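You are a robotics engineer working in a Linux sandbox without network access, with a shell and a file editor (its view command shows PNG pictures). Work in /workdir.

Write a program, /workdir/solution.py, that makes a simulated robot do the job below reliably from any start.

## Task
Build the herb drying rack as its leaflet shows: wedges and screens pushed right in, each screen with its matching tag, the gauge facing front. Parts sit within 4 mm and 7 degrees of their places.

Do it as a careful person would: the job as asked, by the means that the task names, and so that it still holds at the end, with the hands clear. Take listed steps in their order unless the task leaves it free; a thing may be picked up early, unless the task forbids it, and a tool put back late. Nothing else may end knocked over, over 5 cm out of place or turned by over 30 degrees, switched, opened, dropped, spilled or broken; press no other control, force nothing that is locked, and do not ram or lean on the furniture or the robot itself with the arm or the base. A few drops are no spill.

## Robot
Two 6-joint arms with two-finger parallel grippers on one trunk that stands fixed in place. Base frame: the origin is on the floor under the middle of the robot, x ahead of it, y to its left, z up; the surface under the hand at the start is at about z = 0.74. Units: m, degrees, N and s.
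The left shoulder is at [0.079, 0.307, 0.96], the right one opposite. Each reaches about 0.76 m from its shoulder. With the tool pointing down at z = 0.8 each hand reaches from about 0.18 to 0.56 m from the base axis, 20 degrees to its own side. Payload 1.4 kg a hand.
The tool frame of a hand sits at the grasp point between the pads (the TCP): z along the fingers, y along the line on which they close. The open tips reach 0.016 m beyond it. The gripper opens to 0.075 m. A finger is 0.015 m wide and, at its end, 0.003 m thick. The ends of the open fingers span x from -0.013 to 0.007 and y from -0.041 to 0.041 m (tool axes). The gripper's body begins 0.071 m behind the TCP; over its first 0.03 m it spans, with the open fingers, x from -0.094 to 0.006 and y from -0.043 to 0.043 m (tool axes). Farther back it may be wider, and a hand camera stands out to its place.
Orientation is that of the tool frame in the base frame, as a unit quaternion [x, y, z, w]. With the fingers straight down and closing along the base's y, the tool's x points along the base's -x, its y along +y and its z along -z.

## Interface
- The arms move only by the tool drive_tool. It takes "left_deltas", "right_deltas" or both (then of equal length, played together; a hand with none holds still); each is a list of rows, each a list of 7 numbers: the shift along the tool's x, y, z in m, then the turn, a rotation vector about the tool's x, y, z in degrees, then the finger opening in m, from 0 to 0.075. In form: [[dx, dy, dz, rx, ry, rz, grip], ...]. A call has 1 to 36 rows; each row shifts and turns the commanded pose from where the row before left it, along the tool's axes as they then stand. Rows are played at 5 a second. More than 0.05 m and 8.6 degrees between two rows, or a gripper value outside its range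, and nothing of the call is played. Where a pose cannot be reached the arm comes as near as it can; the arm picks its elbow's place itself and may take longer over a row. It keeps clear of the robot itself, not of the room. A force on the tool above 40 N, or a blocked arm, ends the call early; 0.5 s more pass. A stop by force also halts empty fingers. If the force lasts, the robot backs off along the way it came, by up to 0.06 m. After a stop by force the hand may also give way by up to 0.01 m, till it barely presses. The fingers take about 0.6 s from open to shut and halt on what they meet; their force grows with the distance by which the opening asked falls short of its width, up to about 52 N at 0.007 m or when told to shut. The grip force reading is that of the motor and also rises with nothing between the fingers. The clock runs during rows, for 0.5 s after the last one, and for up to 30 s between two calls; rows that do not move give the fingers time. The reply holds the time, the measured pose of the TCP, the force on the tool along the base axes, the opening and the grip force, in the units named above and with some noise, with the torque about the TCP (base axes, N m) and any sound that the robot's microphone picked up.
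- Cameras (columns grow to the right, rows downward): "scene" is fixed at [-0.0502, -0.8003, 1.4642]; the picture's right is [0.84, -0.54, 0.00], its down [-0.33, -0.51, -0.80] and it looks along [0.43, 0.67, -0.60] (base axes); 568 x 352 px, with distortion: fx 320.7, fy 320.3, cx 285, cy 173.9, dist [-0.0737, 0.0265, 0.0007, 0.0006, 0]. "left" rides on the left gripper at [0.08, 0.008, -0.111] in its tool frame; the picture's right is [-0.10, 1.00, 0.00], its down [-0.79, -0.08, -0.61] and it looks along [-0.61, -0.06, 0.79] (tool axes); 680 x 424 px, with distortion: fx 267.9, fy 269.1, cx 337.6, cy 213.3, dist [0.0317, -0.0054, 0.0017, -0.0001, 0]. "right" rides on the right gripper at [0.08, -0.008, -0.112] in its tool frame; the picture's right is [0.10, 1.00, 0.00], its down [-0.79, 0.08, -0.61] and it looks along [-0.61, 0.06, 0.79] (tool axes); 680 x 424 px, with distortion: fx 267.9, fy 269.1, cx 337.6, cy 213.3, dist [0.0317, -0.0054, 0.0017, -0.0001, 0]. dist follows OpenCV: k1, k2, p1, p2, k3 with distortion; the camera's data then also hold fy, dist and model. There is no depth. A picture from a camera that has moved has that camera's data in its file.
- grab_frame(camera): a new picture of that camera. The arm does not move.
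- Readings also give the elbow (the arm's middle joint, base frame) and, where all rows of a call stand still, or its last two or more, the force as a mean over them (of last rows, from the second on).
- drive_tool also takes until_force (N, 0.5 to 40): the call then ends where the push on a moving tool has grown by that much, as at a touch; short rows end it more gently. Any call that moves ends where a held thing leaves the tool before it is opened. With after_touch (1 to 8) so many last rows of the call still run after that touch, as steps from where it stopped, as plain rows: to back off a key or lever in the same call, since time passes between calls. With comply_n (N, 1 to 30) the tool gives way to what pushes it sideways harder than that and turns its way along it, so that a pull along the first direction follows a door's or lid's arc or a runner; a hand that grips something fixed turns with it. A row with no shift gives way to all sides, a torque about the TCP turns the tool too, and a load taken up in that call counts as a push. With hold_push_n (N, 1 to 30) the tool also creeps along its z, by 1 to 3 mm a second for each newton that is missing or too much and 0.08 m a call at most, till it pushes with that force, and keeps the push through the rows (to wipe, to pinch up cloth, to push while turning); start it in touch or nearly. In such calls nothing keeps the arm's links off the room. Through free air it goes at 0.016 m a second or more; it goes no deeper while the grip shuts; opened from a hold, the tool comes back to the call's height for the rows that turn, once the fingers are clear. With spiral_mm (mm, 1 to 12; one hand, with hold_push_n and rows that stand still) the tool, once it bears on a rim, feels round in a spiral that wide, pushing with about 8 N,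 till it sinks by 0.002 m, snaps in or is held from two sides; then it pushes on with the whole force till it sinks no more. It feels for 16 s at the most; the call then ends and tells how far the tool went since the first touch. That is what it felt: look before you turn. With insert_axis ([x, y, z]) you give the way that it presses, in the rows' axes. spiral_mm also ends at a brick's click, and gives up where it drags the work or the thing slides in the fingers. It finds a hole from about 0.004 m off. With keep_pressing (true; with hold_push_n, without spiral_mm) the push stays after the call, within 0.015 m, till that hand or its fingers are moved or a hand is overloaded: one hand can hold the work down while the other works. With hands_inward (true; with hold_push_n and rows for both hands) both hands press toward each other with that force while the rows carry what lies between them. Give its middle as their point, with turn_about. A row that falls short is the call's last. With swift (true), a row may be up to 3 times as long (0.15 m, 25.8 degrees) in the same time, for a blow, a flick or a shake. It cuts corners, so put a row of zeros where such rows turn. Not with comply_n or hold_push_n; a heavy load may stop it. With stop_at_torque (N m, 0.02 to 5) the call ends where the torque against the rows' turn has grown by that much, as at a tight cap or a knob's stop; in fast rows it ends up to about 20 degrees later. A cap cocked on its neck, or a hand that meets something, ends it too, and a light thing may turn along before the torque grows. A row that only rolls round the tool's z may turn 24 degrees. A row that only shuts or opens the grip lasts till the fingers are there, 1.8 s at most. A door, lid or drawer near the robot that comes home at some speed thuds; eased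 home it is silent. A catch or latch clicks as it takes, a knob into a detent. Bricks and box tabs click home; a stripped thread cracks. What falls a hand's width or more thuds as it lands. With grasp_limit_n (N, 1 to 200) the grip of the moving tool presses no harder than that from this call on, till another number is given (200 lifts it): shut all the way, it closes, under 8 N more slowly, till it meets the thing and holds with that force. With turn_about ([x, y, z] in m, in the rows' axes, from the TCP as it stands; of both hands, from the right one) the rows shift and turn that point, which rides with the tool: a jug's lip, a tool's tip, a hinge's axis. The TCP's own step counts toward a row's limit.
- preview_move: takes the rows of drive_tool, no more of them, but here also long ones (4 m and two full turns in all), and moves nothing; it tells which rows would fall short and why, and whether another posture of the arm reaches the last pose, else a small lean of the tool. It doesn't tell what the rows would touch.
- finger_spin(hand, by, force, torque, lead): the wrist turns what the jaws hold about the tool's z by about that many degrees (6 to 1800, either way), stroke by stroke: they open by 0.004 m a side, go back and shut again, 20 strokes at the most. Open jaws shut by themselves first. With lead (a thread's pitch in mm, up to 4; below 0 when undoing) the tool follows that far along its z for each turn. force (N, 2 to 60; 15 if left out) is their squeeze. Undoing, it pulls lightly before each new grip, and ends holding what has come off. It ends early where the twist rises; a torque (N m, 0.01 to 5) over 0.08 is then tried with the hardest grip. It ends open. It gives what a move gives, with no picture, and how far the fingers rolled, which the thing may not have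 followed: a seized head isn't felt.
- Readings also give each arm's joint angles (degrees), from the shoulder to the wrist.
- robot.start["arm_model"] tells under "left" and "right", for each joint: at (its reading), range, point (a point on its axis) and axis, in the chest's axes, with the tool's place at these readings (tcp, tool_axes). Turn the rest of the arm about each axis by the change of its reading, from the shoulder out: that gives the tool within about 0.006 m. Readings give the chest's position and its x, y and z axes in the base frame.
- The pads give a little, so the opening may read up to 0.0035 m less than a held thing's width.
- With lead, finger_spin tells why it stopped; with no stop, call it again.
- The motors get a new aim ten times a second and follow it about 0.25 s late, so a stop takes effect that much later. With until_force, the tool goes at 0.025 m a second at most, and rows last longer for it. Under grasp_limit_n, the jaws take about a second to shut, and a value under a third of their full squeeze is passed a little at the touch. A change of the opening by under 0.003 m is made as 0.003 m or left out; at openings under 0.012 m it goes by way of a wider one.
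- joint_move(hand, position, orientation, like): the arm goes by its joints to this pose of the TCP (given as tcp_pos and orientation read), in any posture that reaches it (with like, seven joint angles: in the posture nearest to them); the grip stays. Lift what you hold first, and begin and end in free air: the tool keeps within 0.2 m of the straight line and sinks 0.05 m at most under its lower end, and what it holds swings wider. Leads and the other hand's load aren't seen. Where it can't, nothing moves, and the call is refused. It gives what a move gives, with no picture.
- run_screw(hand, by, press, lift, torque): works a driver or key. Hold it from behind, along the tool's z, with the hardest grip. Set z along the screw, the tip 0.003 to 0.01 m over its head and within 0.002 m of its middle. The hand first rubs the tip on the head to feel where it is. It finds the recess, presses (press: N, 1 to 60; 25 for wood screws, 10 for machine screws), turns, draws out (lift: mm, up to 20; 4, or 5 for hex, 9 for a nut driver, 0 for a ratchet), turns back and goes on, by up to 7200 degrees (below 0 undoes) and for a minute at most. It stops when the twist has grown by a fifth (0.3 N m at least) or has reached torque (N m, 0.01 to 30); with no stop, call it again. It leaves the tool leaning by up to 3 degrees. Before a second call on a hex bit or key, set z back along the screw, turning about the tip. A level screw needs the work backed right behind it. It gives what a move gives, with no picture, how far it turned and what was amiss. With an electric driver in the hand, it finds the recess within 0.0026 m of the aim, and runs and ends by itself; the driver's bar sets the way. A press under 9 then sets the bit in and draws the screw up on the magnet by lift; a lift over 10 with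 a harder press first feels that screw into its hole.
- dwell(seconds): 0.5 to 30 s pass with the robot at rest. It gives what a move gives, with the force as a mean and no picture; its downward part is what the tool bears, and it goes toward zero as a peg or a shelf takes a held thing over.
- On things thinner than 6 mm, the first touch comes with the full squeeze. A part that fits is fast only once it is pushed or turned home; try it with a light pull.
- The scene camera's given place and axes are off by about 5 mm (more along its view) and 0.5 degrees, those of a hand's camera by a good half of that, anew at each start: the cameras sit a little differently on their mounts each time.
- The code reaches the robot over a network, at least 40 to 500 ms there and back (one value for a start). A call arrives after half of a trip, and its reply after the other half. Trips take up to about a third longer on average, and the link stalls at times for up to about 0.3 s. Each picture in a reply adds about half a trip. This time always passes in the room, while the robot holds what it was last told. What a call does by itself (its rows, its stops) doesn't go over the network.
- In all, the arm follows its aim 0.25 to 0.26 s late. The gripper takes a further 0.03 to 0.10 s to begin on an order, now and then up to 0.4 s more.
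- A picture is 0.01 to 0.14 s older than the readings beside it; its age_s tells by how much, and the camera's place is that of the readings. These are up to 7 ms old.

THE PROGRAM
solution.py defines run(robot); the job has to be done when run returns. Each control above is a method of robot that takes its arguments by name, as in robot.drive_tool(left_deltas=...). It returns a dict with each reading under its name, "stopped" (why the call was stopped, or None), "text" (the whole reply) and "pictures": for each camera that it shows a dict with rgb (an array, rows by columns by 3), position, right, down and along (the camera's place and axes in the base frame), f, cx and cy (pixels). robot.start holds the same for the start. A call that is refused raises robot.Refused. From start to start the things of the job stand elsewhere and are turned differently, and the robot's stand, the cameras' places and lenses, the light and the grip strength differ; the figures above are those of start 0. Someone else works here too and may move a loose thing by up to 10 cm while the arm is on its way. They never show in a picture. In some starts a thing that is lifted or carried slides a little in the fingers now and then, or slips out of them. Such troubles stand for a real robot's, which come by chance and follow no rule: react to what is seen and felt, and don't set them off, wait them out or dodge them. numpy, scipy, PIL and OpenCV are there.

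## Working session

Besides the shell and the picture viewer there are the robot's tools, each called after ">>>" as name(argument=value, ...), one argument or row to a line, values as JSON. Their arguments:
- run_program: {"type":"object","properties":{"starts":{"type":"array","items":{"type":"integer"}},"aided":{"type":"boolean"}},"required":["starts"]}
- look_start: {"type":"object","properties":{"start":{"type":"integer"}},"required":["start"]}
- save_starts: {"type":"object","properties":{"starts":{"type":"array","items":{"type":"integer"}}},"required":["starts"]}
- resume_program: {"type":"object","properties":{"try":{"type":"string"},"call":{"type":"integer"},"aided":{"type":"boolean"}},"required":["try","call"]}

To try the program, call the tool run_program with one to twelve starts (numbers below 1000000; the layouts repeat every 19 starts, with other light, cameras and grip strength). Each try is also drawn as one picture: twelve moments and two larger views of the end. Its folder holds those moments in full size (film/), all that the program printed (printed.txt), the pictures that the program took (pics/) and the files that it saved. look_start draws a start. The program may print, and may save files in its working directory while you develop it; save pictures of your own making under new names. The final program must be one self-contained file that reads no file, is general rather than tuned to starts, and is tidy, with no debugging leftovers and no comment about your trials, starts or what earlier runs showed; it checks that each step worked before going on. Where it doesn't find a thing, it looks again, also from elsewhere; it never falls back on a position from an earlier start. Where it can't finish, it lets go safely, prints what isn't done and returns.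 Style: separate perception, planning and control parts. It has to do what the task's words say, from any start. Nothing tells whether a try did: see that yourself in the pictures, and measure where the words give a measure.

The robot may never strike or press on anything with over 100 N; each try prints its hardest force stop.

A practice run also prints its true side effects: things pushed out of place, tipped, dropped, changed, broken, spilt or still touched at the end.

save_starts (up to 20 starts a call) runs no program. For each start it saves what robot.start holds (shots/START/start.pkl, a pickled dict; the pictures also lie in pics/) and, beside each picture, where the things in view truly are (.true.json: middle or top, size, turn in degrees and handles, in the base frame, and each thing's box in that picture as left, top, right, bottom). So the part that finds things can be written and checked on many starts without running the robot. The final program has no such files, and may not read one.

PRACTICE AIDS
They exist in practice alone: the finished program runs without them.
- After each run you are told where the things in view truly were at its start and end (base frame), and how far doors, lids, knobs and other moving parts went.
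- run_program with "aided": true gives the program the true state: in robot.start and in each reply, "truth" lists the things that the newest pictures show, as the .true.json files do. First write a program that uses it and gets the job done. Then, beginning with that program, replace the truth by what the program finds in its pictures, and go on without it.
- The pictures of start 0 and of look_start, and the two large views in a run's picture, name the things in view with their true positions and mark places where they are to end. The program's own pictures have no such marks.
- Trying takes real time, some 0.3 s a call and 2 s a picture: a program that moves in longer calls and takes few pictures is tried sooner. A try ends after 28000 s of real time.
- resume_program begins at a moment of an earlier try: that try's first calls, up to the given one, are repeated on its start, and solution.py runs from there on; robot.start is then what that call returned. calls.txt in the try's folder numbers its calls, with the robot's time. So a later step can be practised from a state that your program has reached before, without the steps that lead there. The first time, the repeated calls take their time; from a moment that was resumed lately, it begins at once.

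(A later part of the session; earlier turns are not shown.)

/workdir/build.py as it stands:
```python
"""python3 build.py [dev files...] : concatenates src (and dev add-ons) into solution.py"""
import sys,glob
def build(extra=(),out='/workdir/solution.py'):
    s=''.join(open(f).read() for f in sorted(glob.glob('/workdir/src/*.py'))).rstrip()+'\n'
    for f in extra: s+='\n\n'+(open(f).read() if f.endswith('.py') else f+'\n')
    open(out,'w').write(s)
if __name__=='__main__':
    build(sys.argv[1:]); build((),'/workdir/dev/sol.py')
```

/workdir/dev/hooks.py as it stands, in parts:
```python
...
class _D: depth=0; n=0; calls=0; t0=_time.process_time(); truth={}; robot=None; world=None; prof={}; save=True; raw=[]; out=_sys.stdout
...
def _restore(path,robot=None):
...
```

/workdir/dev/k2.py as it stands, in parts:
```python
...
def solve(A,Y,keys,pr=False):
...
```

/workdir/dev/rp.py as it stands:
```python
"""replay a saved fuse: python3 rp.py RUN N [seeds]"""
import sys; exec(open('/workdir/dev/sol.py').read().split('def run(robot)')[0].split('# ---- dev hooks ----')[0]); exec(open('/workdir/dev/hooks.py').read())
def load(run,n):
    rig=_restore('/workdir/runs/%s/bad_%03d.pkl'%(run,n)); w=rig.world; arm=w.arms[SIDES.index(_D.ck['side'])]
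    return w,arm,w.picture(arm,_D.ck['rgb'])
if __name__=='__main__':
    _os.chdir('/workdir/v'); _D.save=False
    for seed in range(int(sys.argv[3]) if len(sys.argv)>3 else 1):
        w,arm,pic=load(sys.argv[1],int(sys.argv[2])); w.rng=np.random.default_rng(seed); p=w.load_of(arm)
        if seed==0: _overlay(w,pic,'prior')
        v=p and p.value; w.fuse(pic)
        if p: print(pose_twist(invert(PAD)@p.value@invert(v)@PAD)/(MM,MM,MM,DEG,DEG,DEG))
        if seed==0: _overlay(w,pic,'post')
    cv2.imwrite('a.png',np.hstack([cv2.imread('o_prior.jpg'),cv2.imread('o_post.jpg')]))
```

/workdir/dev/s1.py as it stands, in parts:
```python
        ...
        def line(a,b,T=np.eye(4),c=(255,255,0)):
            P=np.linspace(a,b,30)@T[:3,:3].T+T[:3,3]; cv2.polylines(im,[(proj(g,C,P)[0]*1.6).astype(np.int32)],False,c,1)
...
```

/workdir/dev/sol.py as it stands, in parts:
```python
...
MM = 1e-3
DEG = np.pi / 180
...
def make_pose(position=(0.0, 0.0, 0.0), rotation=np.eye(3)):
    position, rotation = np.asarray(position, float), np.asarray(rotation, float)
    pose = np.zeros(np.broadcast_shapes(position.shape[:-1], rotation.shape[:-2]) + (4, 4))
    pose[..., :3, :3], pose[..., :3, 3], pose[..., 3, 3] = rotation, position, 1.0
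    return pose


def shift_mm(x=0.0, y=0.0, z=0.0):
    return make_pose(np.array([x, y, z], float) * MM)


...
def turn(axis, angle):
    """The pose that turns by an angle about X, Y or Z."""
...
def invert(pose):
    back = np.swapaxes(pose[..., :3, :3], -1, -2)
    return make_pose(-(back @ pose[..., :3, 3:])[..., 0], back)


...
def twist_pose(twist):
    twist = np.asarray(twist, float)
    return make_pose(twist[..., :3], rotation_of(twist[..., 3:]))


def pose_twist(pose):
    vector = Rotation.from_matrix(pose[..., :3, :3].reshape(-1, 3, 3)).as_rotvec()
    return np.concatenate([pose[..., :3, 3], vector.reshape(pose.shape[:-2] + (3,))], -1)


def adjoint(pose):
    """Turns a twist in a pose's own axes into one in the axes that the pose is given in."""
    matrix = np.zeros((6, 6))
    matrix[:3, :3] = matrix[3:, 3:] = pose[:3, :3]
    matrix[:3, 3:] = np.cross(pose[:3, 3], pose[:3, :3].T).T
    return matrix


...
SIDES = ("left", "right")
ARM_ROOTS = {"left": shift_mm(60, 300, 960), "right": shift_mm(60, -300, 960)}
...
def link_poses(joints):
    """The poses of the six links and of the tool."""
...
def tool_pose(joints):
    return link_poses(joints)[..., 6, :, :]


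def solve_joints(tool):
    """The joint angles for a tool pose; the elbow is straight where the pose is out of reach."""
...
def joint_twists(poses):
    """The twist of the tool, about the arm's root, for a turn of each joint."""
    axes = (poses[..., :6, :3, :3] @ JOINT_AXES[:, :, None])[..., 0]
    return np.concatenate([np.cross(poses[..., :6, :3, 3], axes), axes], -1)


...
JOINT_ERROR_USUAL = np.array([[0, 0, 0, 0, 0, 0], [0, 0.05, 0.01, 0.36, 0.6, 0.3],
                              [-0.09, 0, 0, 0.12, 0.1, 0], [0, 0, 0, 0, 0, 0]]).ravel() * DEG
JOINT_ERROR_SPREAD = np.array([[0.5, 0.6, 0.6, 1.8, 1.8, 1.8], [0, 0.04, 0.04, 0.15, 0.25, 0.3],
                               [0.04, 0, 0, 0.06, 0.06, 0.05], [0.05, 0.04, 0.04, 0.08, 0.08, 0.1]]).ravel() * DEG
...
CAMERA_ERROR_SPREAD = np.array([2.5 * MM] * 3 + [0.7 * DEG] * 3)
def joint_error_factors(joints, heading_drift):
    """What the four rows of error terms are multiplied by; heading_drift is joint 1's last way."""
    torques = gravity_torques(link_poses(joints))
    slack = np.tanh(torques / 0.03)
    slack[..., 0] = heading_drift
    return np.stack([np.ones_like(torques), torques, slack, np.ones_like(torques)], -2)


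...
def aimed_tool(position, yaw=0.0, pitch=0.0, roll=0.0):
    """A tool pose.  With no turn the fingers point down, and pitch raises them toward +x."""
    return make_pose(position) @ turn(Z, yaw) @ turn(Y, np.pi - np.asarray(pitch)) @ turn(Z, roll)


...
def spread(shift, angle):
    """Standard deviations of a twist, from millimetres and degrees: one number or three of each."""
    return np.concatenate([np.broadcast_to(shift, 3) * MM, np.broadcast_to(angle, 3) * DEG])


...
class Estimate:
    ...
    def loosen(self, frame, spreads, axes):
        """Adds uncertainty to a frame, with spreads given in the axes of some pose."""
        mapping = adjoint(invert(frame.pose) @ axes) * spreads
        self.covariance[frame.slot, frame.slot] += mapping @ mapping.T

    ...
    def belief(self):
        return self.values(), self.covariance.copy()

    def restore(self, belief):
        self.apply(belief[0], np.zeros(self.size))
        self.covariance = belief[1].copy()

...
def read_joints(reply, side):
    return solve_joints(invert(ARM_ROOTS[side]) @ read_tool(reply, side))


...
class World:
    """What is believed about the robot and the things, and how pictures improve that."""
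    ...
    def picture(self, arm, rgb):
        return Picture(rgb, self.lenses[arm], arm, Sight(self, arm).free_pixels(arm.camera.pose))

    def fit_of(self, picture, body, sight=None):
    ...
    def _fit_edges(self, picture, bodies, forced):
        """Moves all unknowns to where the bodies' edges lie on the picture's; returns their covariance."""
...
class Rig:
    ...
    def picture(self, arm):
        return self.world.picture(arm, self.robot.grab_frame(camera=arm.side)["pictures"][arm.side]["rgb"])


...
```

```bash
cd /workdir; cat dev/t44.py dev/t45.py; cat src/54_views*; grep -n "parent.pose\|solve_joints\|links_at\|joints_for\|\.errors(\|true_joints" src/50* src/42*
```

```text
lib=1; exec(open('/workdir/dev/t43.py').read())
def step(q,e,lam,wt):
    J,p=jac(q); Wt=np.diag([1,1,1,wt,wt,wt]); J=Wt@J
    return np.linalg.solve(J.transpose(0,2,1)@J+lam**2*np.eye(6),(J.transpose(0,2,1)@(e@Wt)[...,None]))[...,0]
def err(A,B): return np.hstack([(B-A)[:,:3,3],Rotation.from_matrix(B[:,:3,:3]@A[:,:3,:3].transpose(0,2,1)).as_rotvec()])
def model(x,mode):
    b,c,om,cap,lam,wt=x[:6]*DEG,x[6:9]*MM,x[9:12]*DEG,x[12]*DEG,x[13]*0.01,x[20]*.1
    C=make_pose(c,Rotation.from_rotvec(om).as_matrix()); q=QA+b+base
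    def capped(d): return d/np.maximum(1,(length(d)[:,None] if 'norm' in mode else np.abs(d).max(1,keepdims=True))/cap)
    if 'exact' in mode: dq=capped(solve_joints(C@tool_pose(q))-q)
    elif 'read' in mode: P=tool_pose(QA); dq=capped(step(QA,err(P,C@P),lam,wt))
    elif 'back' in mode:
        dq=0*q
        for it in range(14):
            t=(QA if 'nob' in mode else q)+dq; d=capped(solve_joints(invert(C)@tool_pose(t))-t); dq=0.5*(dq-d)
    else:
        P=C@tool_pose(q); dq=0*q
        for it in range(int(mode[-1])):
            dq=dq+step(q+dq,err(tool_pose(q+dq),P),lam,wt)
            if 'each' in mode: dq=capped(dq)
        dq=capped(dq+b+base)-b-base if 'incl' in mode else capped(dq)
    return ARM_ROOTS['left']@tool_pose(q+dq)
for mode in ['n1','n2','each2','n3','incl1','exact','read','read norm','back','back nob']:
    x0=np.r_[V[0]/DEG-(1.2,0,0,0,0,0),24,4,-4,0,-1.2,0,9,1,np.zeros(6),5]
    s=least_squares(resid,x0,args=(mode,),max_nfev=40); r1,r2=resid(s.x,mode,True)
    print(mode,'rms %.2f max %.1f normal %.2f'%(np.sqrt((r1**2).mean()),length(r1).max(),np.sqrt((r2**2).mean())),s.x)
import sys,glob,json; exec(open('/workdir/dev/rp.py').read().split("if __name__")[0])
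_os.chdir('/workdir/v'); _D.save=False; out={}
for f in sorted(glob.glob('/workdir/runs/0[23]*_start*/ck_[01][0-9]_*.pkl')):
    s=int(f.split('_start')[1].split('/')[0]); k=int(_os.path.basename(f)[3:5])
    if k>=2 and (s not in out or k>=out[s][0]): out[s]=(k,f)
D=[]
for s,(k,f) in sorted(out.items()):
    try:
        w=_restore(f).world
        t=json.load(open('/workdir/shots/%d/pics/000_scene.true.json'%s)); t=t if isinstance(t,list) else t['things']
    except Exception as e: print(s,repr(e)[:80]); continue
    b=[x for x in t if x['name']=='rack base'][0]
    true=make_pose(np.array([*b['centre'][:2],.752]))@turn(Z,(b['yaw']+90)*DEG)@shift_mm(-75,0,0)
    for a in w.arms:
        r=pose_twist(invert(ARM_ROOTS[a.side])@true@a.parent.pose); q0=read_joints(_D.start,a.side); a.heading_drift=0
        e=((true@a.links_at(q0)[6])[:3,3]-_D.start[a.side+'_tcp_pos'])/MM
        print(s,k,a.side[0],'root',r/(MM,MM,MM,DEG,DEG,DEG),'b',a.value[:6]/DEG,'start err',e); D.append((s,a.side,r,a.value,q0))
_pickle.dump(D,open('/tmp/roots.pkl','wb'))
# ==================================================================================================
# Planning: where to take pictures from
# ==================================================================================================

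VIEW_ROOM = 4 * DEG
VIEW_CLEARANCE = 18 * MM
VIEWS_COMPARED = 24
AMPLE_EXTENT = 250          # pixels of edges by which a thing is known for sure


def point_rows(points):
    """How points shift with a twist about the origin: three rows for each point."""
    return np.vstack([np.hstack([np.eye(3), np.cross(np.eye(3), point).T]) for point in points])


def view_postures(world, arm, space, foci, distances, lowest, shunned):
    """Random free postures whose camera has one of the foci in view, from none of the shunned directions."""
    rng, count = world.rng, 1500
    focus = foci[rng.integers(len(foci), size=count)]
    outward = focus - arm.parent.pose[:3, 3]
    tools = aimed_tool(np.zeros(3), np.arctan2(outward[:, 1], outward[:, 0]) + rng.normal(0, 50 * DEG, count),
                       rng.uniform(-25, 95, count) * DEG, rng.normal(0, 40 * DEG, count))
    rays = unit(world.lenses[arm].rays(rng.uniform((190, 60), (490, 200), (count, 2))))
    in_tool = transform(arm.camera.value, rays * rng.uniform(*distances, (count, 1)))
    tools[:, :3, 3] = focus - (tools[:, :3, :3] @ in_tool[..., None])[..., 0]
    joints, eyes = arm.joints_for(tools), place_of(tools, arm.camera.value[:3, 3])
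    good = (joint_room(joints) > VIEW_ROOM) & (np.minimum(tools[:, 2, 3], eyes[:, 2]) > lowest)
    for eye in shunned:
        good &= (unit(eyes - focus) * unit(eye - focus)).sum(1) < np.cos(25 * DEG)
    joints = joints[good][:12 * VIEWS_COMPARED]
    return joints[space.clearance(joints, arm.opening) > VIEW_CLEARANCE][:VIEWS_COMPARED] if len(joints) else joints


def ranked_views(world, spaces, foci, distances, worth, lowest=0.0, shunned=()):
    """Pairs of an arm and its joints, the most worthwhile first; `spaces` has the room of each arm
    that may move, and worth(arm, sight) rates an arm as it stands."""
    views = []
    for arm, space in spaces.items():
        sight, present = Sight(world, arm), arm.joints
        for joints in view_postures(world, arm, space, np.reshape(foci, (-1, 3)), distances, lowest, shunned):
            arm.joints = joints
            views.append((worth(arm, sight) * np.exp(-0.25 * length((joints - present) * JOINT_LEVERS)), arm, joints))
            arm.joints = present
    return [(arm, joints) for value, arm, joints in sorted(views, key=lambda view: -view[0]) if value > 0]


def measuring_worth(world, bodies, question):
    """Rates a view by how much it would sharpen some quantities, given as rows over the unknowns."""
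    estimate = world.estimate
    before = np.trace(question @ estimate.covariance @ question.T)

    def worth(arm, sight):
        camera, information = arm.camera.pose, np.zeros((estimate.size, estimate.size))
        for body in bodies:
            few = body.shape.sketch[0][0]
            edges = sight.visible(camera, body, few).moved(body.pose)
            if len(edges) >= 8:
                _, _, rows, across, along = edge_geometry(sight.lens, camera, edges)
                share = len(body.shape.edges) / len(few)
                weights = edge_weights(0.3 * share, edges.labels, across, along * body.shape.spacing)
                weights *= min(share * along.sum() * body.shape.spacing / AMPLE_EXTENT, 1) ** 3
                jacobian = estimate.relative_jacobian(body, arm.camera)
                information += jacobian.T @ (edge_information(sight.lens, camera, edges, rows, weights) @ rows) @ jacobian
        return np.log(before / np.trace(question @ estimate.narrowed(information) @ question.T))

    return worth


def sharpness(sight, camera, points):
    """From 0 to 1, how well a camera shows small things at points on the ground."""
    offsets = camera[:3, 3] - points
    return sight.sees(camera, points) * np.minimum(0.3 / length(offsets), 1) ** 2 * np.clip(1.5 * unit(offsets)[:, 2], 0, 1)


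def covering_worth(points, needs):
    """Rates a view by how much it shows of ground that needs looking at."""
    return lambda arm, sight: needs @ sharpness(sight, arm.camera.pose, points)


src/50_space.py:42:    links = arm.links_at(joints)
src/50_space.py:113:        links = self.arm.links_at(joints)
src/50_space.py:184:        poses = arm.links_at(np.vstack([joints, ends]))[:, 6]
src/50_space.py:202:    tools = arm.links_at(ends)[:, 6]
src/50_space.py:211:        vias = np.vstack([arm.joints_for(escapes), arm.joints_for(vias), loose[::2]])
src/50_space.py:226:    joints = arm.joints_for(world.robot.pose @ tools)
src/50_space.py:229:    others = world.other_arm(arm).links_at(postures)[:, 6, :3, 3]
```

```bash
cd /workdir; ls runs | tail -25 | tr '\n' ' '; ls runs/038_start7/pics | head -12; ls runs/038_start7/pics | wc -l; cat runs/038_start7/pics/$(ls runs/038_start7/pics | grep json | sed -n 5p); ls shots; ls runs/038_start7 | grep ck_ | tr '\n' ' '; cat dev/rp.py | head -20; head -20 runs/038_start7/calls.txt; df -h /workdir | tail -1; cat src/10_geometry.py | grep -n "^def"
```

```text
034_start1 035_start1 035_start2 035_start3 035_start6 036_start1 037_start1 037_start10 037_start12 037_start15 037_start17 037_start2 037_start6 037_start7 038_start11 038_start13 038_start3 038_start4 038_start5 038_start7 038_start8 038_start9 039_start7 040_start7 041_start7 000_left.json
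000_left.png
000_right.json
000_right.png
000_scene.json
000_scene.png
003_left.json
003_left.png
004_right.json
004_right.png
007_right.json
007_right.png
454
{"position": [0.1988, -0.2075, 1.1413], "right": [-0.0966, 0.9951, -0.0209], "down": [0.648, 0.0788, 0.7576], "along": [0.7556, 0.0597, -0.6523], "f": 267.9, "cx": 337.6, "cy": 213.3, "fy": 269.1, "dist": [0.0317, -0.0054, 0.0017, -0.0001, 0], "model": "radial", "age_s": 0.049}0
1
10
11
12
13
14
15
16
17
18
2
3
4
5
6
7
8
9
ck_00_c58.pkl ck_01_c97.pkl ck_02_c124.pkl ck_03_c156.pkl ck_04_c237.pkl ck_05_c311.pkl ck_06_c354.pkl ck_07_c449.pkl ck_08_c487.pkl ck_09_c547.pkl ck_10_c605.pkl ck_11_c640.pkl ck_12_c674.pkl ck_13_c708.pkl ck_round_c1005.pkl ck_round_c925.pkl ck_round_c976.pkl """replay a saved fuse: python3 rp.py RUN N [seeds]"""
import sys; exec(open('/workdir/dev/sol.py').read().split('def run(robot)')[0].split('# ---- dev hooks ----')[0]); exec(open('/workdir/dev/hooks.py').read())
def load(run,n):
    rig=_restore('/workdir/runs/%s/bad_%03d.pkl'%(run,n)); w=rig.world; arm=w.arms[SIDES.index(_D.ck['side'])]
    return w,arm,w.picture(arm,_D.ck['rgb'])
if __name__=='__main__':
    _os.chdir('/workdir/v'); _D.save=False
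    for seed in range(int(sys.argv[3]) if len(sys.argv)>3 else 1):
        w,arm,pic=load(sys.argv[1],int(sys.argv[2])); w.rng=np.random.default_rng(seed); p=w.load_of(arm)
        if seed==0: _overlay(w,pic,'prior')
        v=p and p.value; w.fuse(pic)
        if p: print(pose_twist(invert(PAD)@p.value@invert(v)@PAD)/(MM,MM,MM,DEG,DEG,DEG))
        if seed==0: _overlay(w,pic,'post')
    cv2.imwrite('a.png',np.hstack([cv2.imread('o_prior.jpg'),cv2.imread('o_post.jpg')]))
1 2.5 s drive_tool
2 4.8 s drive_tool
3 5.0 s grab_frame
4 6.0 s grab_frame
5 9.7 s drive_tool
6 9.9 s grab_frame
7 13.8 s drive_tool
8 14.0 s grab_frame
9 18.7 s drive_tool
10 18.9 s grab_frame
11 23.5 s drive_tool
12 23.6 s grab_frame
13 28.2 s drive_tool
14 28.4 s grab_frame
15 33.8 s drive_tool
16 34.0 s grab_frame
17 39.2 s drive_tool
18 39.3 s grab_frame
19 45.3 s drive_tool
20 45.5 s grab_frame
/dev/vda        252G  6.3G   75G   8% /
11:def unit(v):
15:def length(v):
19:def make_pose(position=(0.0, 0.0, 0.0), rotation=np.eye(3)):
26:def shift_mm(x=0.0, y=0.0, z=0.0):
30:def rotation_of(vector):
35:def turn(axis, angle):
47:def invert(pose):
52:def transform(pose, points):
57:def place_of(pose, point):
61:def shifted(pose, offset):
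65:def twist_pose(twist):
70:def pose_twist(pose):
75:def adjoint(pose):
83:def gap_between(first, second):
89:def blend(first, second, fractions):
94:def aligning(source, target):
102:def box_corners(boxes):
106:def box_distance(points, boxes):
114:def boxes_hide(eye, points, boxes):
126:def hull_hides(eye, points, planes):
135:def spheres_hide(eye, points, centres, radii):
```

```bash
cd /workdir; python3 build.py; cat > dev/t46.py <<'E'
"""camera poses measured from the board alone"""
import sys,glob,json; exec(open('/workdir/dev/rp.py').read().split("if __name__")[0])
_os.chdir('/workdir/v'); _D.save=False
from PIL import Image
for run in sys.argv[1:]:
    d='/workdir/runs/'+run; cks=sorted((int(f.split('_c')[-1][:-4]),f) for f in glob.glob(d+'/ck_[01r]*.pkl')); out=[]; cur=None
    files=sorted((int(_os.path.basename(f).split('_')[0]),f) for f in glob.glob(d+'/pics/*t.json') if 'true' not in f)
    last={}
    for i,(c,f) in enumerate(files):
        side='left' if 'left' in f else 'right'; j=json.load(open(f))
        cam=make_pose(j['position'],Rotation.from_matrix(np.column_stack([j['right'],j['down'],j['along']])).as_matrix()); last[side]=cam
        if c==0: continue
        if c>cks[0][0] and i%6: continue
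        ck=min(cks,key=lambda k:abs(k[0]-c))[1]
        if ck!=cur: cur=ck; w=_restore(ck).world; bel=w.estimate.belief(); w0=World(_D.start); mounts={a.side:a.camera.value for a in w0.arms}
        w.estimate.restore(bel)
        for a in w.arms: a.joints=solve_joints(invert(ARM_ROOTS[a.side])@last[a.side]@invert(mounts[a.side])); a.heading_drift=0.0; a.opening=0.075 if c<=cks[0][0] else 0.02
        arm=w.arms[SIDES.index(side)]; w.estimate.covariance*=0; w.estimate.loosen(arm.camera,spread(4,0.6),arm.camera.pose); P0=w.estimate.covariance[arm.camera.slot,arm.camera.slot].copy()
        pic=w.picture(arm,np.array(Image.open(f[:-4]+'png').convert('RGB')))
        if w.fit_of(pic,w.board).extent<600: continue
        pred=arm.camera.pose; P=w._fit_edges(pic,[w.board],False)[arm.camera.slot,arm.camera.slot]; ft=w.fit_of(pic,w.board)
        out.append(dict(c=c,side=side,q=arm.joints,cam=arm.camera.pose,P=P,P0=P0,pred=pred,mount=mounts[side],edges=ft.edges,extent=ft.extent))
    _pickle.dump(out,open('/tmp/cam_%s.pkl'%run,'wb')); print(run,len(out),flush=True)
E
export OMP_NUM_THREADS=1 OPENBLAS_NUM_THREADS=1; cd dev; (python3 t46.py 038_start7 038_start5 038_start8 038_start11 038_start3 038_start4 038_start9 > /tmp/a.log 2>&1 &  python3 t46.py 038_start13 037_start1 037_start2 037_start6 037_start10 037_start12 037_start17 > /tmp/b.log 2>&1; wait); cat /tmp/a.log /tmp/b.log
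```

```text
038_start7 26
038_start5 14
038_start8 33
038_start11 16
038_start3 21
038_start4 22
038_start9 23
038_start13 18
037_start1 23
037_start2 25
037_start6 18
037_start10 20
037_start12 22
037_start17 20
```

```bash
cd /workdir/dev; export OMP_NUM_THREADS=1 OPENBLAS_NUM_THREADS=1; sed -i 's/if c>cks\[0\]\[0\] and i%6: continue/pass/; s/extent<600/extent<500/' t46.py; (python3 t46.py 038_start7 038_start5 038_start8 038_start11 038_start3 038_start4 038_start9 > /tmp/a.log 2>&1 &  python3 t46.py 038_start13 037_start1 037_start2 037_start6 037_start10 037_start12 037_start17 > /tmp/b.log 2>&1; wait); cat /tmp/a.log /tmp/b.log | tr '\n' ' '; for s in 3 4 7; do ls ../shots/$s/pics | tr '\n' ' '; grep -o '"name": "\(rack base\|work board\)"[^}]*' ../shots/$s/pics/*.true.json | cut -c1-250; done
```

```text
038_start7 100 038_start5 59 038_start8 132 038_start11 27 038_start3 62 038_start4 98 038_start9 79 038_start13 73 037_start1 87 037_start2 104 037_start6 69 037_start10 84 037_start12 100 037_start17 77 000_left.json 000_left.png 000_left.true.json 000_right.json 000_right.png 000_right.true.json 000_scene.json 000_scene.png 000_scene.true.json 000_left.json 000_left.png 000_left.true.json 000_right.json 000_right.png 000_right.true.json 000_scene.json 000_scene.png 000_scene.true.json 000_left.json 000_left.png 000_left.true.json 000_right.json 000_right.png 000_right.true.json 000_scene.json 000_scene.png 000_scene.true.json ../shots/7/pics/000_left.true.json:"name": "rack base", "centre": [0.503, -0.139, 0.765], "size": [0.192, 0.122, 0.026], "yaw": -91.0, "tilt": 0, "foot_top_z": [0.752, 0.778], "box": [153, 221, 295, 286]
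../shots/7/pics/000_right.true.json:"name": "rack base", "centre": [0.503, -0.139, 0.765], "size": [0.192, 0.122, 0.026], "yaw": -91.0, "tilt": 0, "foot_top_z": [0.752, 0.778], "box": [311, 166, 447, 247]
../shots/7/pics/000_scene.true.json:"name": "rack base", "centre": [0.503, -0.139, 0.765], "size": [0.192, 0.122, 0.026], "yaw": -91.0, "tilt": 0, "foot_top_z": [0.752, 0.778], "box": [285, 163, 354, 201]
```

```bash
cd /workdir/dev; export OMP_NUM_THREADS=1 OPENBLAS_NUM_THREADS=1; cp sol.py /tmp/sol_old.py; cat > t47.py <<'E'
import sys,glob,json,pickle; exec(open('/tmp/sol_old.py').read())
from scipy.optimize import least_squares
np.set_printoptions(precision=1,suppress=True,linewidth=200)
def board_truth(s):
    for f in glob.glob('/workdir/shots/%d/pics/*.true.json'%s):
        t=json.load(open(f)); t=t if isinstance(t,list) else t['things']
        for b in t:
            if b['name']=='rack base': return make_pose(np.array([*b['centre'][:2],.752]))@turn(Z,((b['yaw']+180)%180-90)*DEG)@shift_mm(-75,0,0)
def delta(q,c,lam=0.01,cap=0.15,wt=0.5):
    L=link_poses(q); p=L[:,6,:3,3]; tw=joint_twists(L)
    J=np.concatenate([tw[...,:3]+np.cross(tw[...,3:],p[:,None]),wt*tw[...,3:]],-1)   # n, joint, 6
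    e=np.hstack([c[:3]+np.cross(c[3:],p),np.tile(wt*c[3:],(len(q),1))])
    d=np.linalg.solve(J@J.transpose(0,2,1)+lam**2*np.eye(6),J@e[...,None])[...,0]
    return d/np.maximum(1,np.abs(d).max(1,keepdims=True)/cap),np.abs(d).max(1)
CU=np.array([0,0,-1.3*MM,0,-1.05*DEG,0]); CS=np.array([12*MM,8*MM,4*MM,.3*DEG,.4*DEG,.1*DEG])
def tool(mode,q,b,c):
    e=(joint_error_factors(q,0.0)[:,:3]*b.reshape(3,6)).sum(1)
    if mode=='rigid': return twist_pose(c)@tool_pose(q+e)
    d,m=delta(q+e*(mode=='joint+'),c)
    if mode=='fade': return twist_pose(c/np.maximum(1,m/0.15)[:,None])@tool_pose(q+e)
    if mode=='exact':
        d=solve_joints(twist_pose(c)@tool_pose(q+e))-q-e; d=d/np.maximum(1,np.abs(d).max(1,keepdims=True)/.15)
    return tool_pose(q+e+d)
def prep(run):
    D=[d for d in pickle.load(open('/tmp/cam_%s.pkl'%run,'rb')) if d['edges']>0.62]; out={}
    for s in SIDES:
        A=[d for d in D if d['side']==s]; q=np.array([d['q'] for d in A]); Z_=[];W=[]
        for d in A:
            Pi=np.linalg.inv(d['P']); I=Pi-0.98*np.linalg.inv(d['P0']); z=np.linalg.solve(I,Pi@pose_twist(invert(d['pred'])@d['cam']))
            L=link_poses(d['q']); G=adjoint(invert(L[6]@d['mount']))@joint_twists(L).T*np.hypot(JOINT_ERROR_SPREAD[-6:],[.09*DEG,0,0,0,0,0])
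            Z_.append(z); W.append(np.linalg.inv(np.linalg.cholesky(np.linalg.inv(I)+G@G.T)))
        out[s]=(q,invert(np.array([d['pred'] for d in A])),np.array(Z_),np.array(W),A[0]['mount'])
    return out
def unpack(x): return JOINT_ERROR_USUAL[:18]+x[:18]*JOINT_ERROR_SPREAD[:18],CU+x[18:24]*CS,x[24:30]*CAMERA_ERROR_SPREAD
def resid(x,mode,data,B,parts=False):
    R=invert(B@twist_pose(np.array([x[60]*.4*MM,x[61]*.4*MM,x[62]*.2*MM,0,0,x[63]*.3*DEG]))); r=[];ms=[]
    for i,s in enumerate(SIDES):
        q,pi,z,W,mount=data[s]; b,c,m=unpack(x[30*i:30*i+30])
        r.append((W@(pose_twist(pi@R@ARM_ROOTS[s]@tool(mode,q,b,c)@mount@twist_pose(m))-z)[...,None])[...,0])
        if parts: ms.append(delta(q,c)[1])
    r=np.vstack(r); n=(r**2).sum(1)
    if parts: return n,np.concatenate(ms)
    return np.r_[(r*np.sqrt(12*np.log1p(n/12)/n)[:,None]).ravel(),x]
if __name__=='__main__':
  for run in sys.argv[1:]:
    s=int(run.split('start')[1]); data=prep(run); B=board_truth(s); st=pickle.load(open('/workdir/runs/%s/start.pkl'%run,'rb')); line=[];res={}
    x=np.zeros(64)
    for mode in ['rigid','fade','exact','joint+','joint']:
        f=least_squares(resid,x,args=(mode,data,B),max_nfev=12); x=f.x; n,m=resid(x,mode,data,B,True); res[mode]=x
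        line.append('%s %.0f/%.1f'%(mode,2*f.cost,np.median(n)))
    print(run,len(n),'capped',(m>.15).sum(),*line)
    for i,sd in enumerate(SIDES):
        b,c,mm=unpack(x[30*i:30*i+30]); q0=read_joints(st,sd)[None]
        print('   ',sd[0],'b',b[:6]/DEG,'c',c/(MM,MM,MM,DEG,DEG,DEG),'start err',(tool('joint',q0,b,c)-tool_pose(q0))[0,:3,3]/MM,flush=True)
    pickle.dump(res,open('/tmp/fit_%s.pkl'%run,'wb'))
E
(python3 t47.py 038_start7 038_start5 038_start8 038_start11 038_start3 038_start4 038_start9 > /tmp/a.log 2>&1 &  python3 t47.py 038_start13 037_start1 037_start2 037_start6 037_start10 037_start12 037_start17 > /tmp/b.log 2>&1; wait); cat /tmp/a.log /tmp/b.log
```

```text
038_start7 92 capped 2 rigid 535/3.7 fade 510/3.6 exact 515/3.6 joint+ 516/3.6 joint 515/3.6
    l b [ 0.   0.1  1.   4.5 -0.1  0.2] c [21.2 -0.1 -3.2  0.2 -1.1  0. ] start err [ 4.6 16.  -3.2]
    r b [ 0.2  0.1  0.2 -1.1 -0.  -2.4] c [-3.7  1.3 -1.  -0.  -0.9  0. ] start err [-1.1  0.8 -0. ]
Traceback (most recent call last):
  File "/workdir/dev/t47.py", line 49, in <module>
    f=least_squares(resid,x,args=(mode,data,B),max_nfev=12); x=f.x; n,m=resid(x,mode,data,B,True); res[mode]=x
  File "/workdir/dev/t47.py", line 36, in resid
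    R=invert(B@twist_pose(np.array([x[60]*.4*MM,x[61]*.4*MM,x[62]*.2*MM,0,0,x[63]*.3*DEG]))); r=[];ms=[]
             ~^~~~~~~~~~~~~~~~~~~~~~~~~~~~~~~~~~~~~~~~~~~~~~~~~~~~~~~~~~~~~~~~~~~~~~~~~~~~~
ValueError: matmul: Input operand 0 does not have enough dimensions (has 0, gufunc core with signature (n?,k),(k,m?)->(n?,m?) requires 1)
038_start13 71 capped 0 rigid 299/3.5 fade 299/3.5 exact 299/3.5 joint+ 299/3.1 joint 298/3.1
    l b [-0.1  0.4  0.1  2.2  0.5  1.8] c [ 9.4 -2.3 -3.3 -0.1 -1.2 -0. ] start err [ 1.9  7.5 -2.8]
    r b [-0.1  0.2  0.2  0.3 -0.7 -3.9] c [ 2.9  5.2 -0.7  0.1 -0.8 -0. ] start err [ 0.1 -0.7  0.3]
037_start1 84 capped 0 rigid 460/5.1 fade 460/5.1 exact 460/5.1 joint+ 465/5.1 joint 455/4.5
    l b [-0.  -0.3  0.6 -0.4 -0.3 -0.1] c [ 2.2  0.1 -0.8 -0.  -0.7 -0. ] start err [-0.1  1.  -1.2]
    r b [ 0.1  0.7  0.2  2.2 -0.9 -1.3] c [10.8  3.9 -2.1 -0.1 -1.3  0. ] start err [ 0.5 -1.7 -0.2]
037_start2 102 capped 0 rigid 386/3.1 fade 386/3.1 exact 386/3.1 joint+ 384/3.1 joint 383/3.2
    l b [-0.3  0.2  0.  -1.3 -0.3 -0.1] c [-2.1  3.2 -0.6 -0.  -0.9 -0. ] start err [-0.7 -1.3 -1.1]
    r b [ 0.1  0.7 -0.1  1.6 -1.6 -1.4] c [ 6.   5.8 -1.6 -0.  -1.3  0. ] start err [ 1.1 -1.8  0.3]
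037_start6 66 capped 0 rigid 215/2.5 fade 215/2.5 exact 215/2.5 joint+ 215/2.4 joint 212/2.4
    l b [-0.8  0.5  0.1 -2.   2.5 -2.9] c [-6.9  0.2  0.5 -0.1 -1.1 -0. ] start err [ 0.9 -3.9 -0.9]
    r b [ 0.4  0.2  0.3 -1.4 -1.5 -1.5] c [-3.8  3.6  2.5  0.1 -0.7  0. ] start err [0.2 3.1 0.3]
Traceback (most recent call last):
  File "/workdir/dev/t47.py", line 49, in <module>
    f=least_squares(resid,x,args=(mode,data,B),max_nfev=12); x=f.x; n,m=resid(x,mode,data,B,True); res[mode]=x
  File "/workdir/dev/t47.py", line 36, in resid
    R=invert(B@twist_pose(np.array([x[60]*.4*MM,x[61]*.4*MM,x[62]*.2*MM,0,0,x[63]*.3*DEG]))); r=[];ms=[]
             ~^~~~~~~~~~~~~~~~~~~~~~~~~~~~~~~~~~~~~~~~~~~~~~~~~~~~~~~~~~~~~~~~~~~~~~~~~~~~~
ValueError: matmul: Input operand 0 does not have enough dimensions (has 0, gufunc core with signature (n?,k),(k,m?)->(n?,m?) requires 1)
```

```bash
cd /workdir/dev; export OMP_NUM_THREADS=1 OPENBLAS_NUM_THREADS=1; sed -i "s/^    x=np.zeros(64)/    if B is None: continue\n    x=np.zeros(64)/; s/for mode in \['rigid','fade','exact','joint+','joint'\]/for mode in ['rigid','fade','joint']/; s/,flush=True)/,q0[0,0]\/DEG,flush=True)/" t47.py; (python3 t47.py 038_start8 038_start11 038_start3 038_start4  > /tmp/a.log 2>&1 &  python3 t47.py 038_start9 037_start12 037_start17 > /tmp/b.log 2>&1; wait); cat /tmp/a.log /tmp/b.log; grep -o '"name": "[^"]*"' ../shots/5/pics/000_scene.true.json | tr '\n' ' '
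```

```text
038_start11 26 capped 8 rigid 260/4.7 fade 181/4.6 joint 174/5.0
    l b [ 0.2  0.6 -0.2  0.6 -1.  -0.7] c [ 3.   1.4 -2.  -0.1 -1.2  0. ] start err [-0.3  0.3  0.4] -29.63211998319589
    r b [ 0.7  0.1 -0.1 -6.2  0.8  1.7] c [-25.5  -6.    1.9   0.   -0.9  -0.2] start err [-9.3 15.   0.9] 39.23153433482483
038_start9 74 capped 0 rigid 377/3.0 fade 377/3.0 joint 378/3.1
    l b [ 0.1  0.3  0.  -0.8 -0.7 -2.6] c [-2.4  2.2 -0.3  0.2 -0.9  0. ] start err [-0.2 -0.1  0.2] 28.093987180363108
    r b [-0.   0.4 -0.2  1.8  0.4 -2.8] c [ 6.6  1.1 -3.5 -0.1 -1.1 -0. ] start err [-1.  -3.5  0. ] 25.90048664135934
037_start12 95 capped 0 rigid 357/3.2 fade 357/3.2 joint 348/3.3
    l b [ 0.4  0.5  0.4 -0.8  0.4 -0.9] c [-3.1 -2.9  0.4 -0.1 -1.2  0. ] start err [ 0.  -2.1 -2.6] -49.52683561580956
    r b [-0.4  0.4 -0.   0.5  2.7 -0.8] c [ 2.8 -4.6 -3.8 -0.1 -1.4 -0. ] start err [-1.4  0.7  0.2] 8.784530288665186
037_start17 75 capped 0 rigid 356/3.4 fade 356/3.4 joint 355/3.3
    l b [ 0.   0.6  0.1 -1.4 -1.4 -1.5] c [-0.9  5.   0.7  0.1 -1.2  0. ] start err [ 4.4  2.4 -0.4] 28.542055715338307
    r b [-0.1  0.7  0.8 -1.5 -1.1  1.5] c [-3.4  3.9  0.5  0.1 -1.5 -0. ] start err [-0.5  1.8 -1.1] 15.583988695301276
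"name": "side frame" "name": "side frame" "name": "top bar" "name": "wedge key" "name": "wedge key" "name": "humidity gauge" "name": "nettle screen" "name": "nettle tag" "name": "calendula screen" "name": "calendula tag" "name": "lavender screen" "name": "lavender tag" "name": "chamomile screen" "name": "plantain salve tin" 
```

```bash
cd /workdir/dev; export OMP_NUM_THREADS=1 OPENBLAS_NUM_THREADS=1; cat > t48.py <<'E'
exec(open('/workdir/dev/t47.py').read().split("if __name__")[0])
F=[(i,unpack(pickle.load(open(f,'rb'))['joint'][30*i:30*i+30])) for f in sorted(glob.glob('/tmp/fit_*.pkl')) for i in (0,1)]
def err(x,mirror):
    out=[]
    for i,(b,c,m) in F:
        sg=(1,-1)[i] if mirror else 1
        q=solve_joints(aimed_tool((x[0]*MM,sg*x[1]*MM,x[2]*MM),sg*x[3]*DEG,x[4]*DEG))[None]
        out.append((tool('joint',q,b,c)-tool_pose(q))[0,:3,3]/MM)
    return np.array(out)
for mirror in (0,1):
    f=least_squares(lambda x:(err(x,mirror)-err(x,mirror).mean(0)).ravel(),[250,0,0,0,0]); e=err(f.x,mirror); print(f.x,e.mean(0),e.std(0))
print(e.T)
np.set_printoptions(precision=2)
B=np.array([b for i,(b,c,m) in F])/DEG; C=np.array([c for i,(b,c,m) in F])/(MM,MM,MM,DEG,DEG,DEG); M=np.array([m for i,(b,c,m) in F])/(MM,MM,MM,DEG,DEG,DEG)
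for A in (B,C,M): print(A.mean(0),'\n',A.std(0))
E
python3 t48.py
```

```text
[337.    1.3  32.8  -9.7   0. ] [-0.5  0.1  0.5] [1.3 0.6 0.5]
[337.7  -8.   30.3  -7.7   0.5] [-0.4  0.2  0.6] [1.3 0.7 0.5]
[[-0.1 -0.1 -2.7 -0.4  2.9 -1.3  1.9 -1.   0.6  0.1  0.1 -0.5 -1.7  0.3 -2.  -0.5 -0.8 -1.2]
 [-0.8  0.9 -0.2  0.4 -0.3  1.1  0.5  0.7  0.2  0.5 -0.8  1.2  0.2 -0.3  0.6  0.4 -1.1 -0.3]
 [-0.   0.4  0.4  0.3  0.6 -0.3 -0.2  1.6  0.9  1.8  0.7  0.5  0.   0.5  0.9  0.3  0.7  0.8]]
[ 0.02  0.35  0.19 -0.18 -0.13 -0.98  0.    0.05  0.02  0.35  0.63  0.31 -0.09  0.    0.    0.13  0.09  0.01] 
 [0.3  0.26 0.31 2.22 1.19 1.59 0.   0.01 0.02 0.05 0.07 0.01 0.   0.   0.   0.02 0.02 0.01]
[ 0.74  1.17 -0.92  0.01 -1.08 -0.01] 
 [9.17 3.3  1.78 0.1  0.22 0.05]
[-0.57  0.59 -2.18 -0.12  0.04 -0.03] 
 [1.88 1.7  2.3  0.17 0.25 0.32]
```

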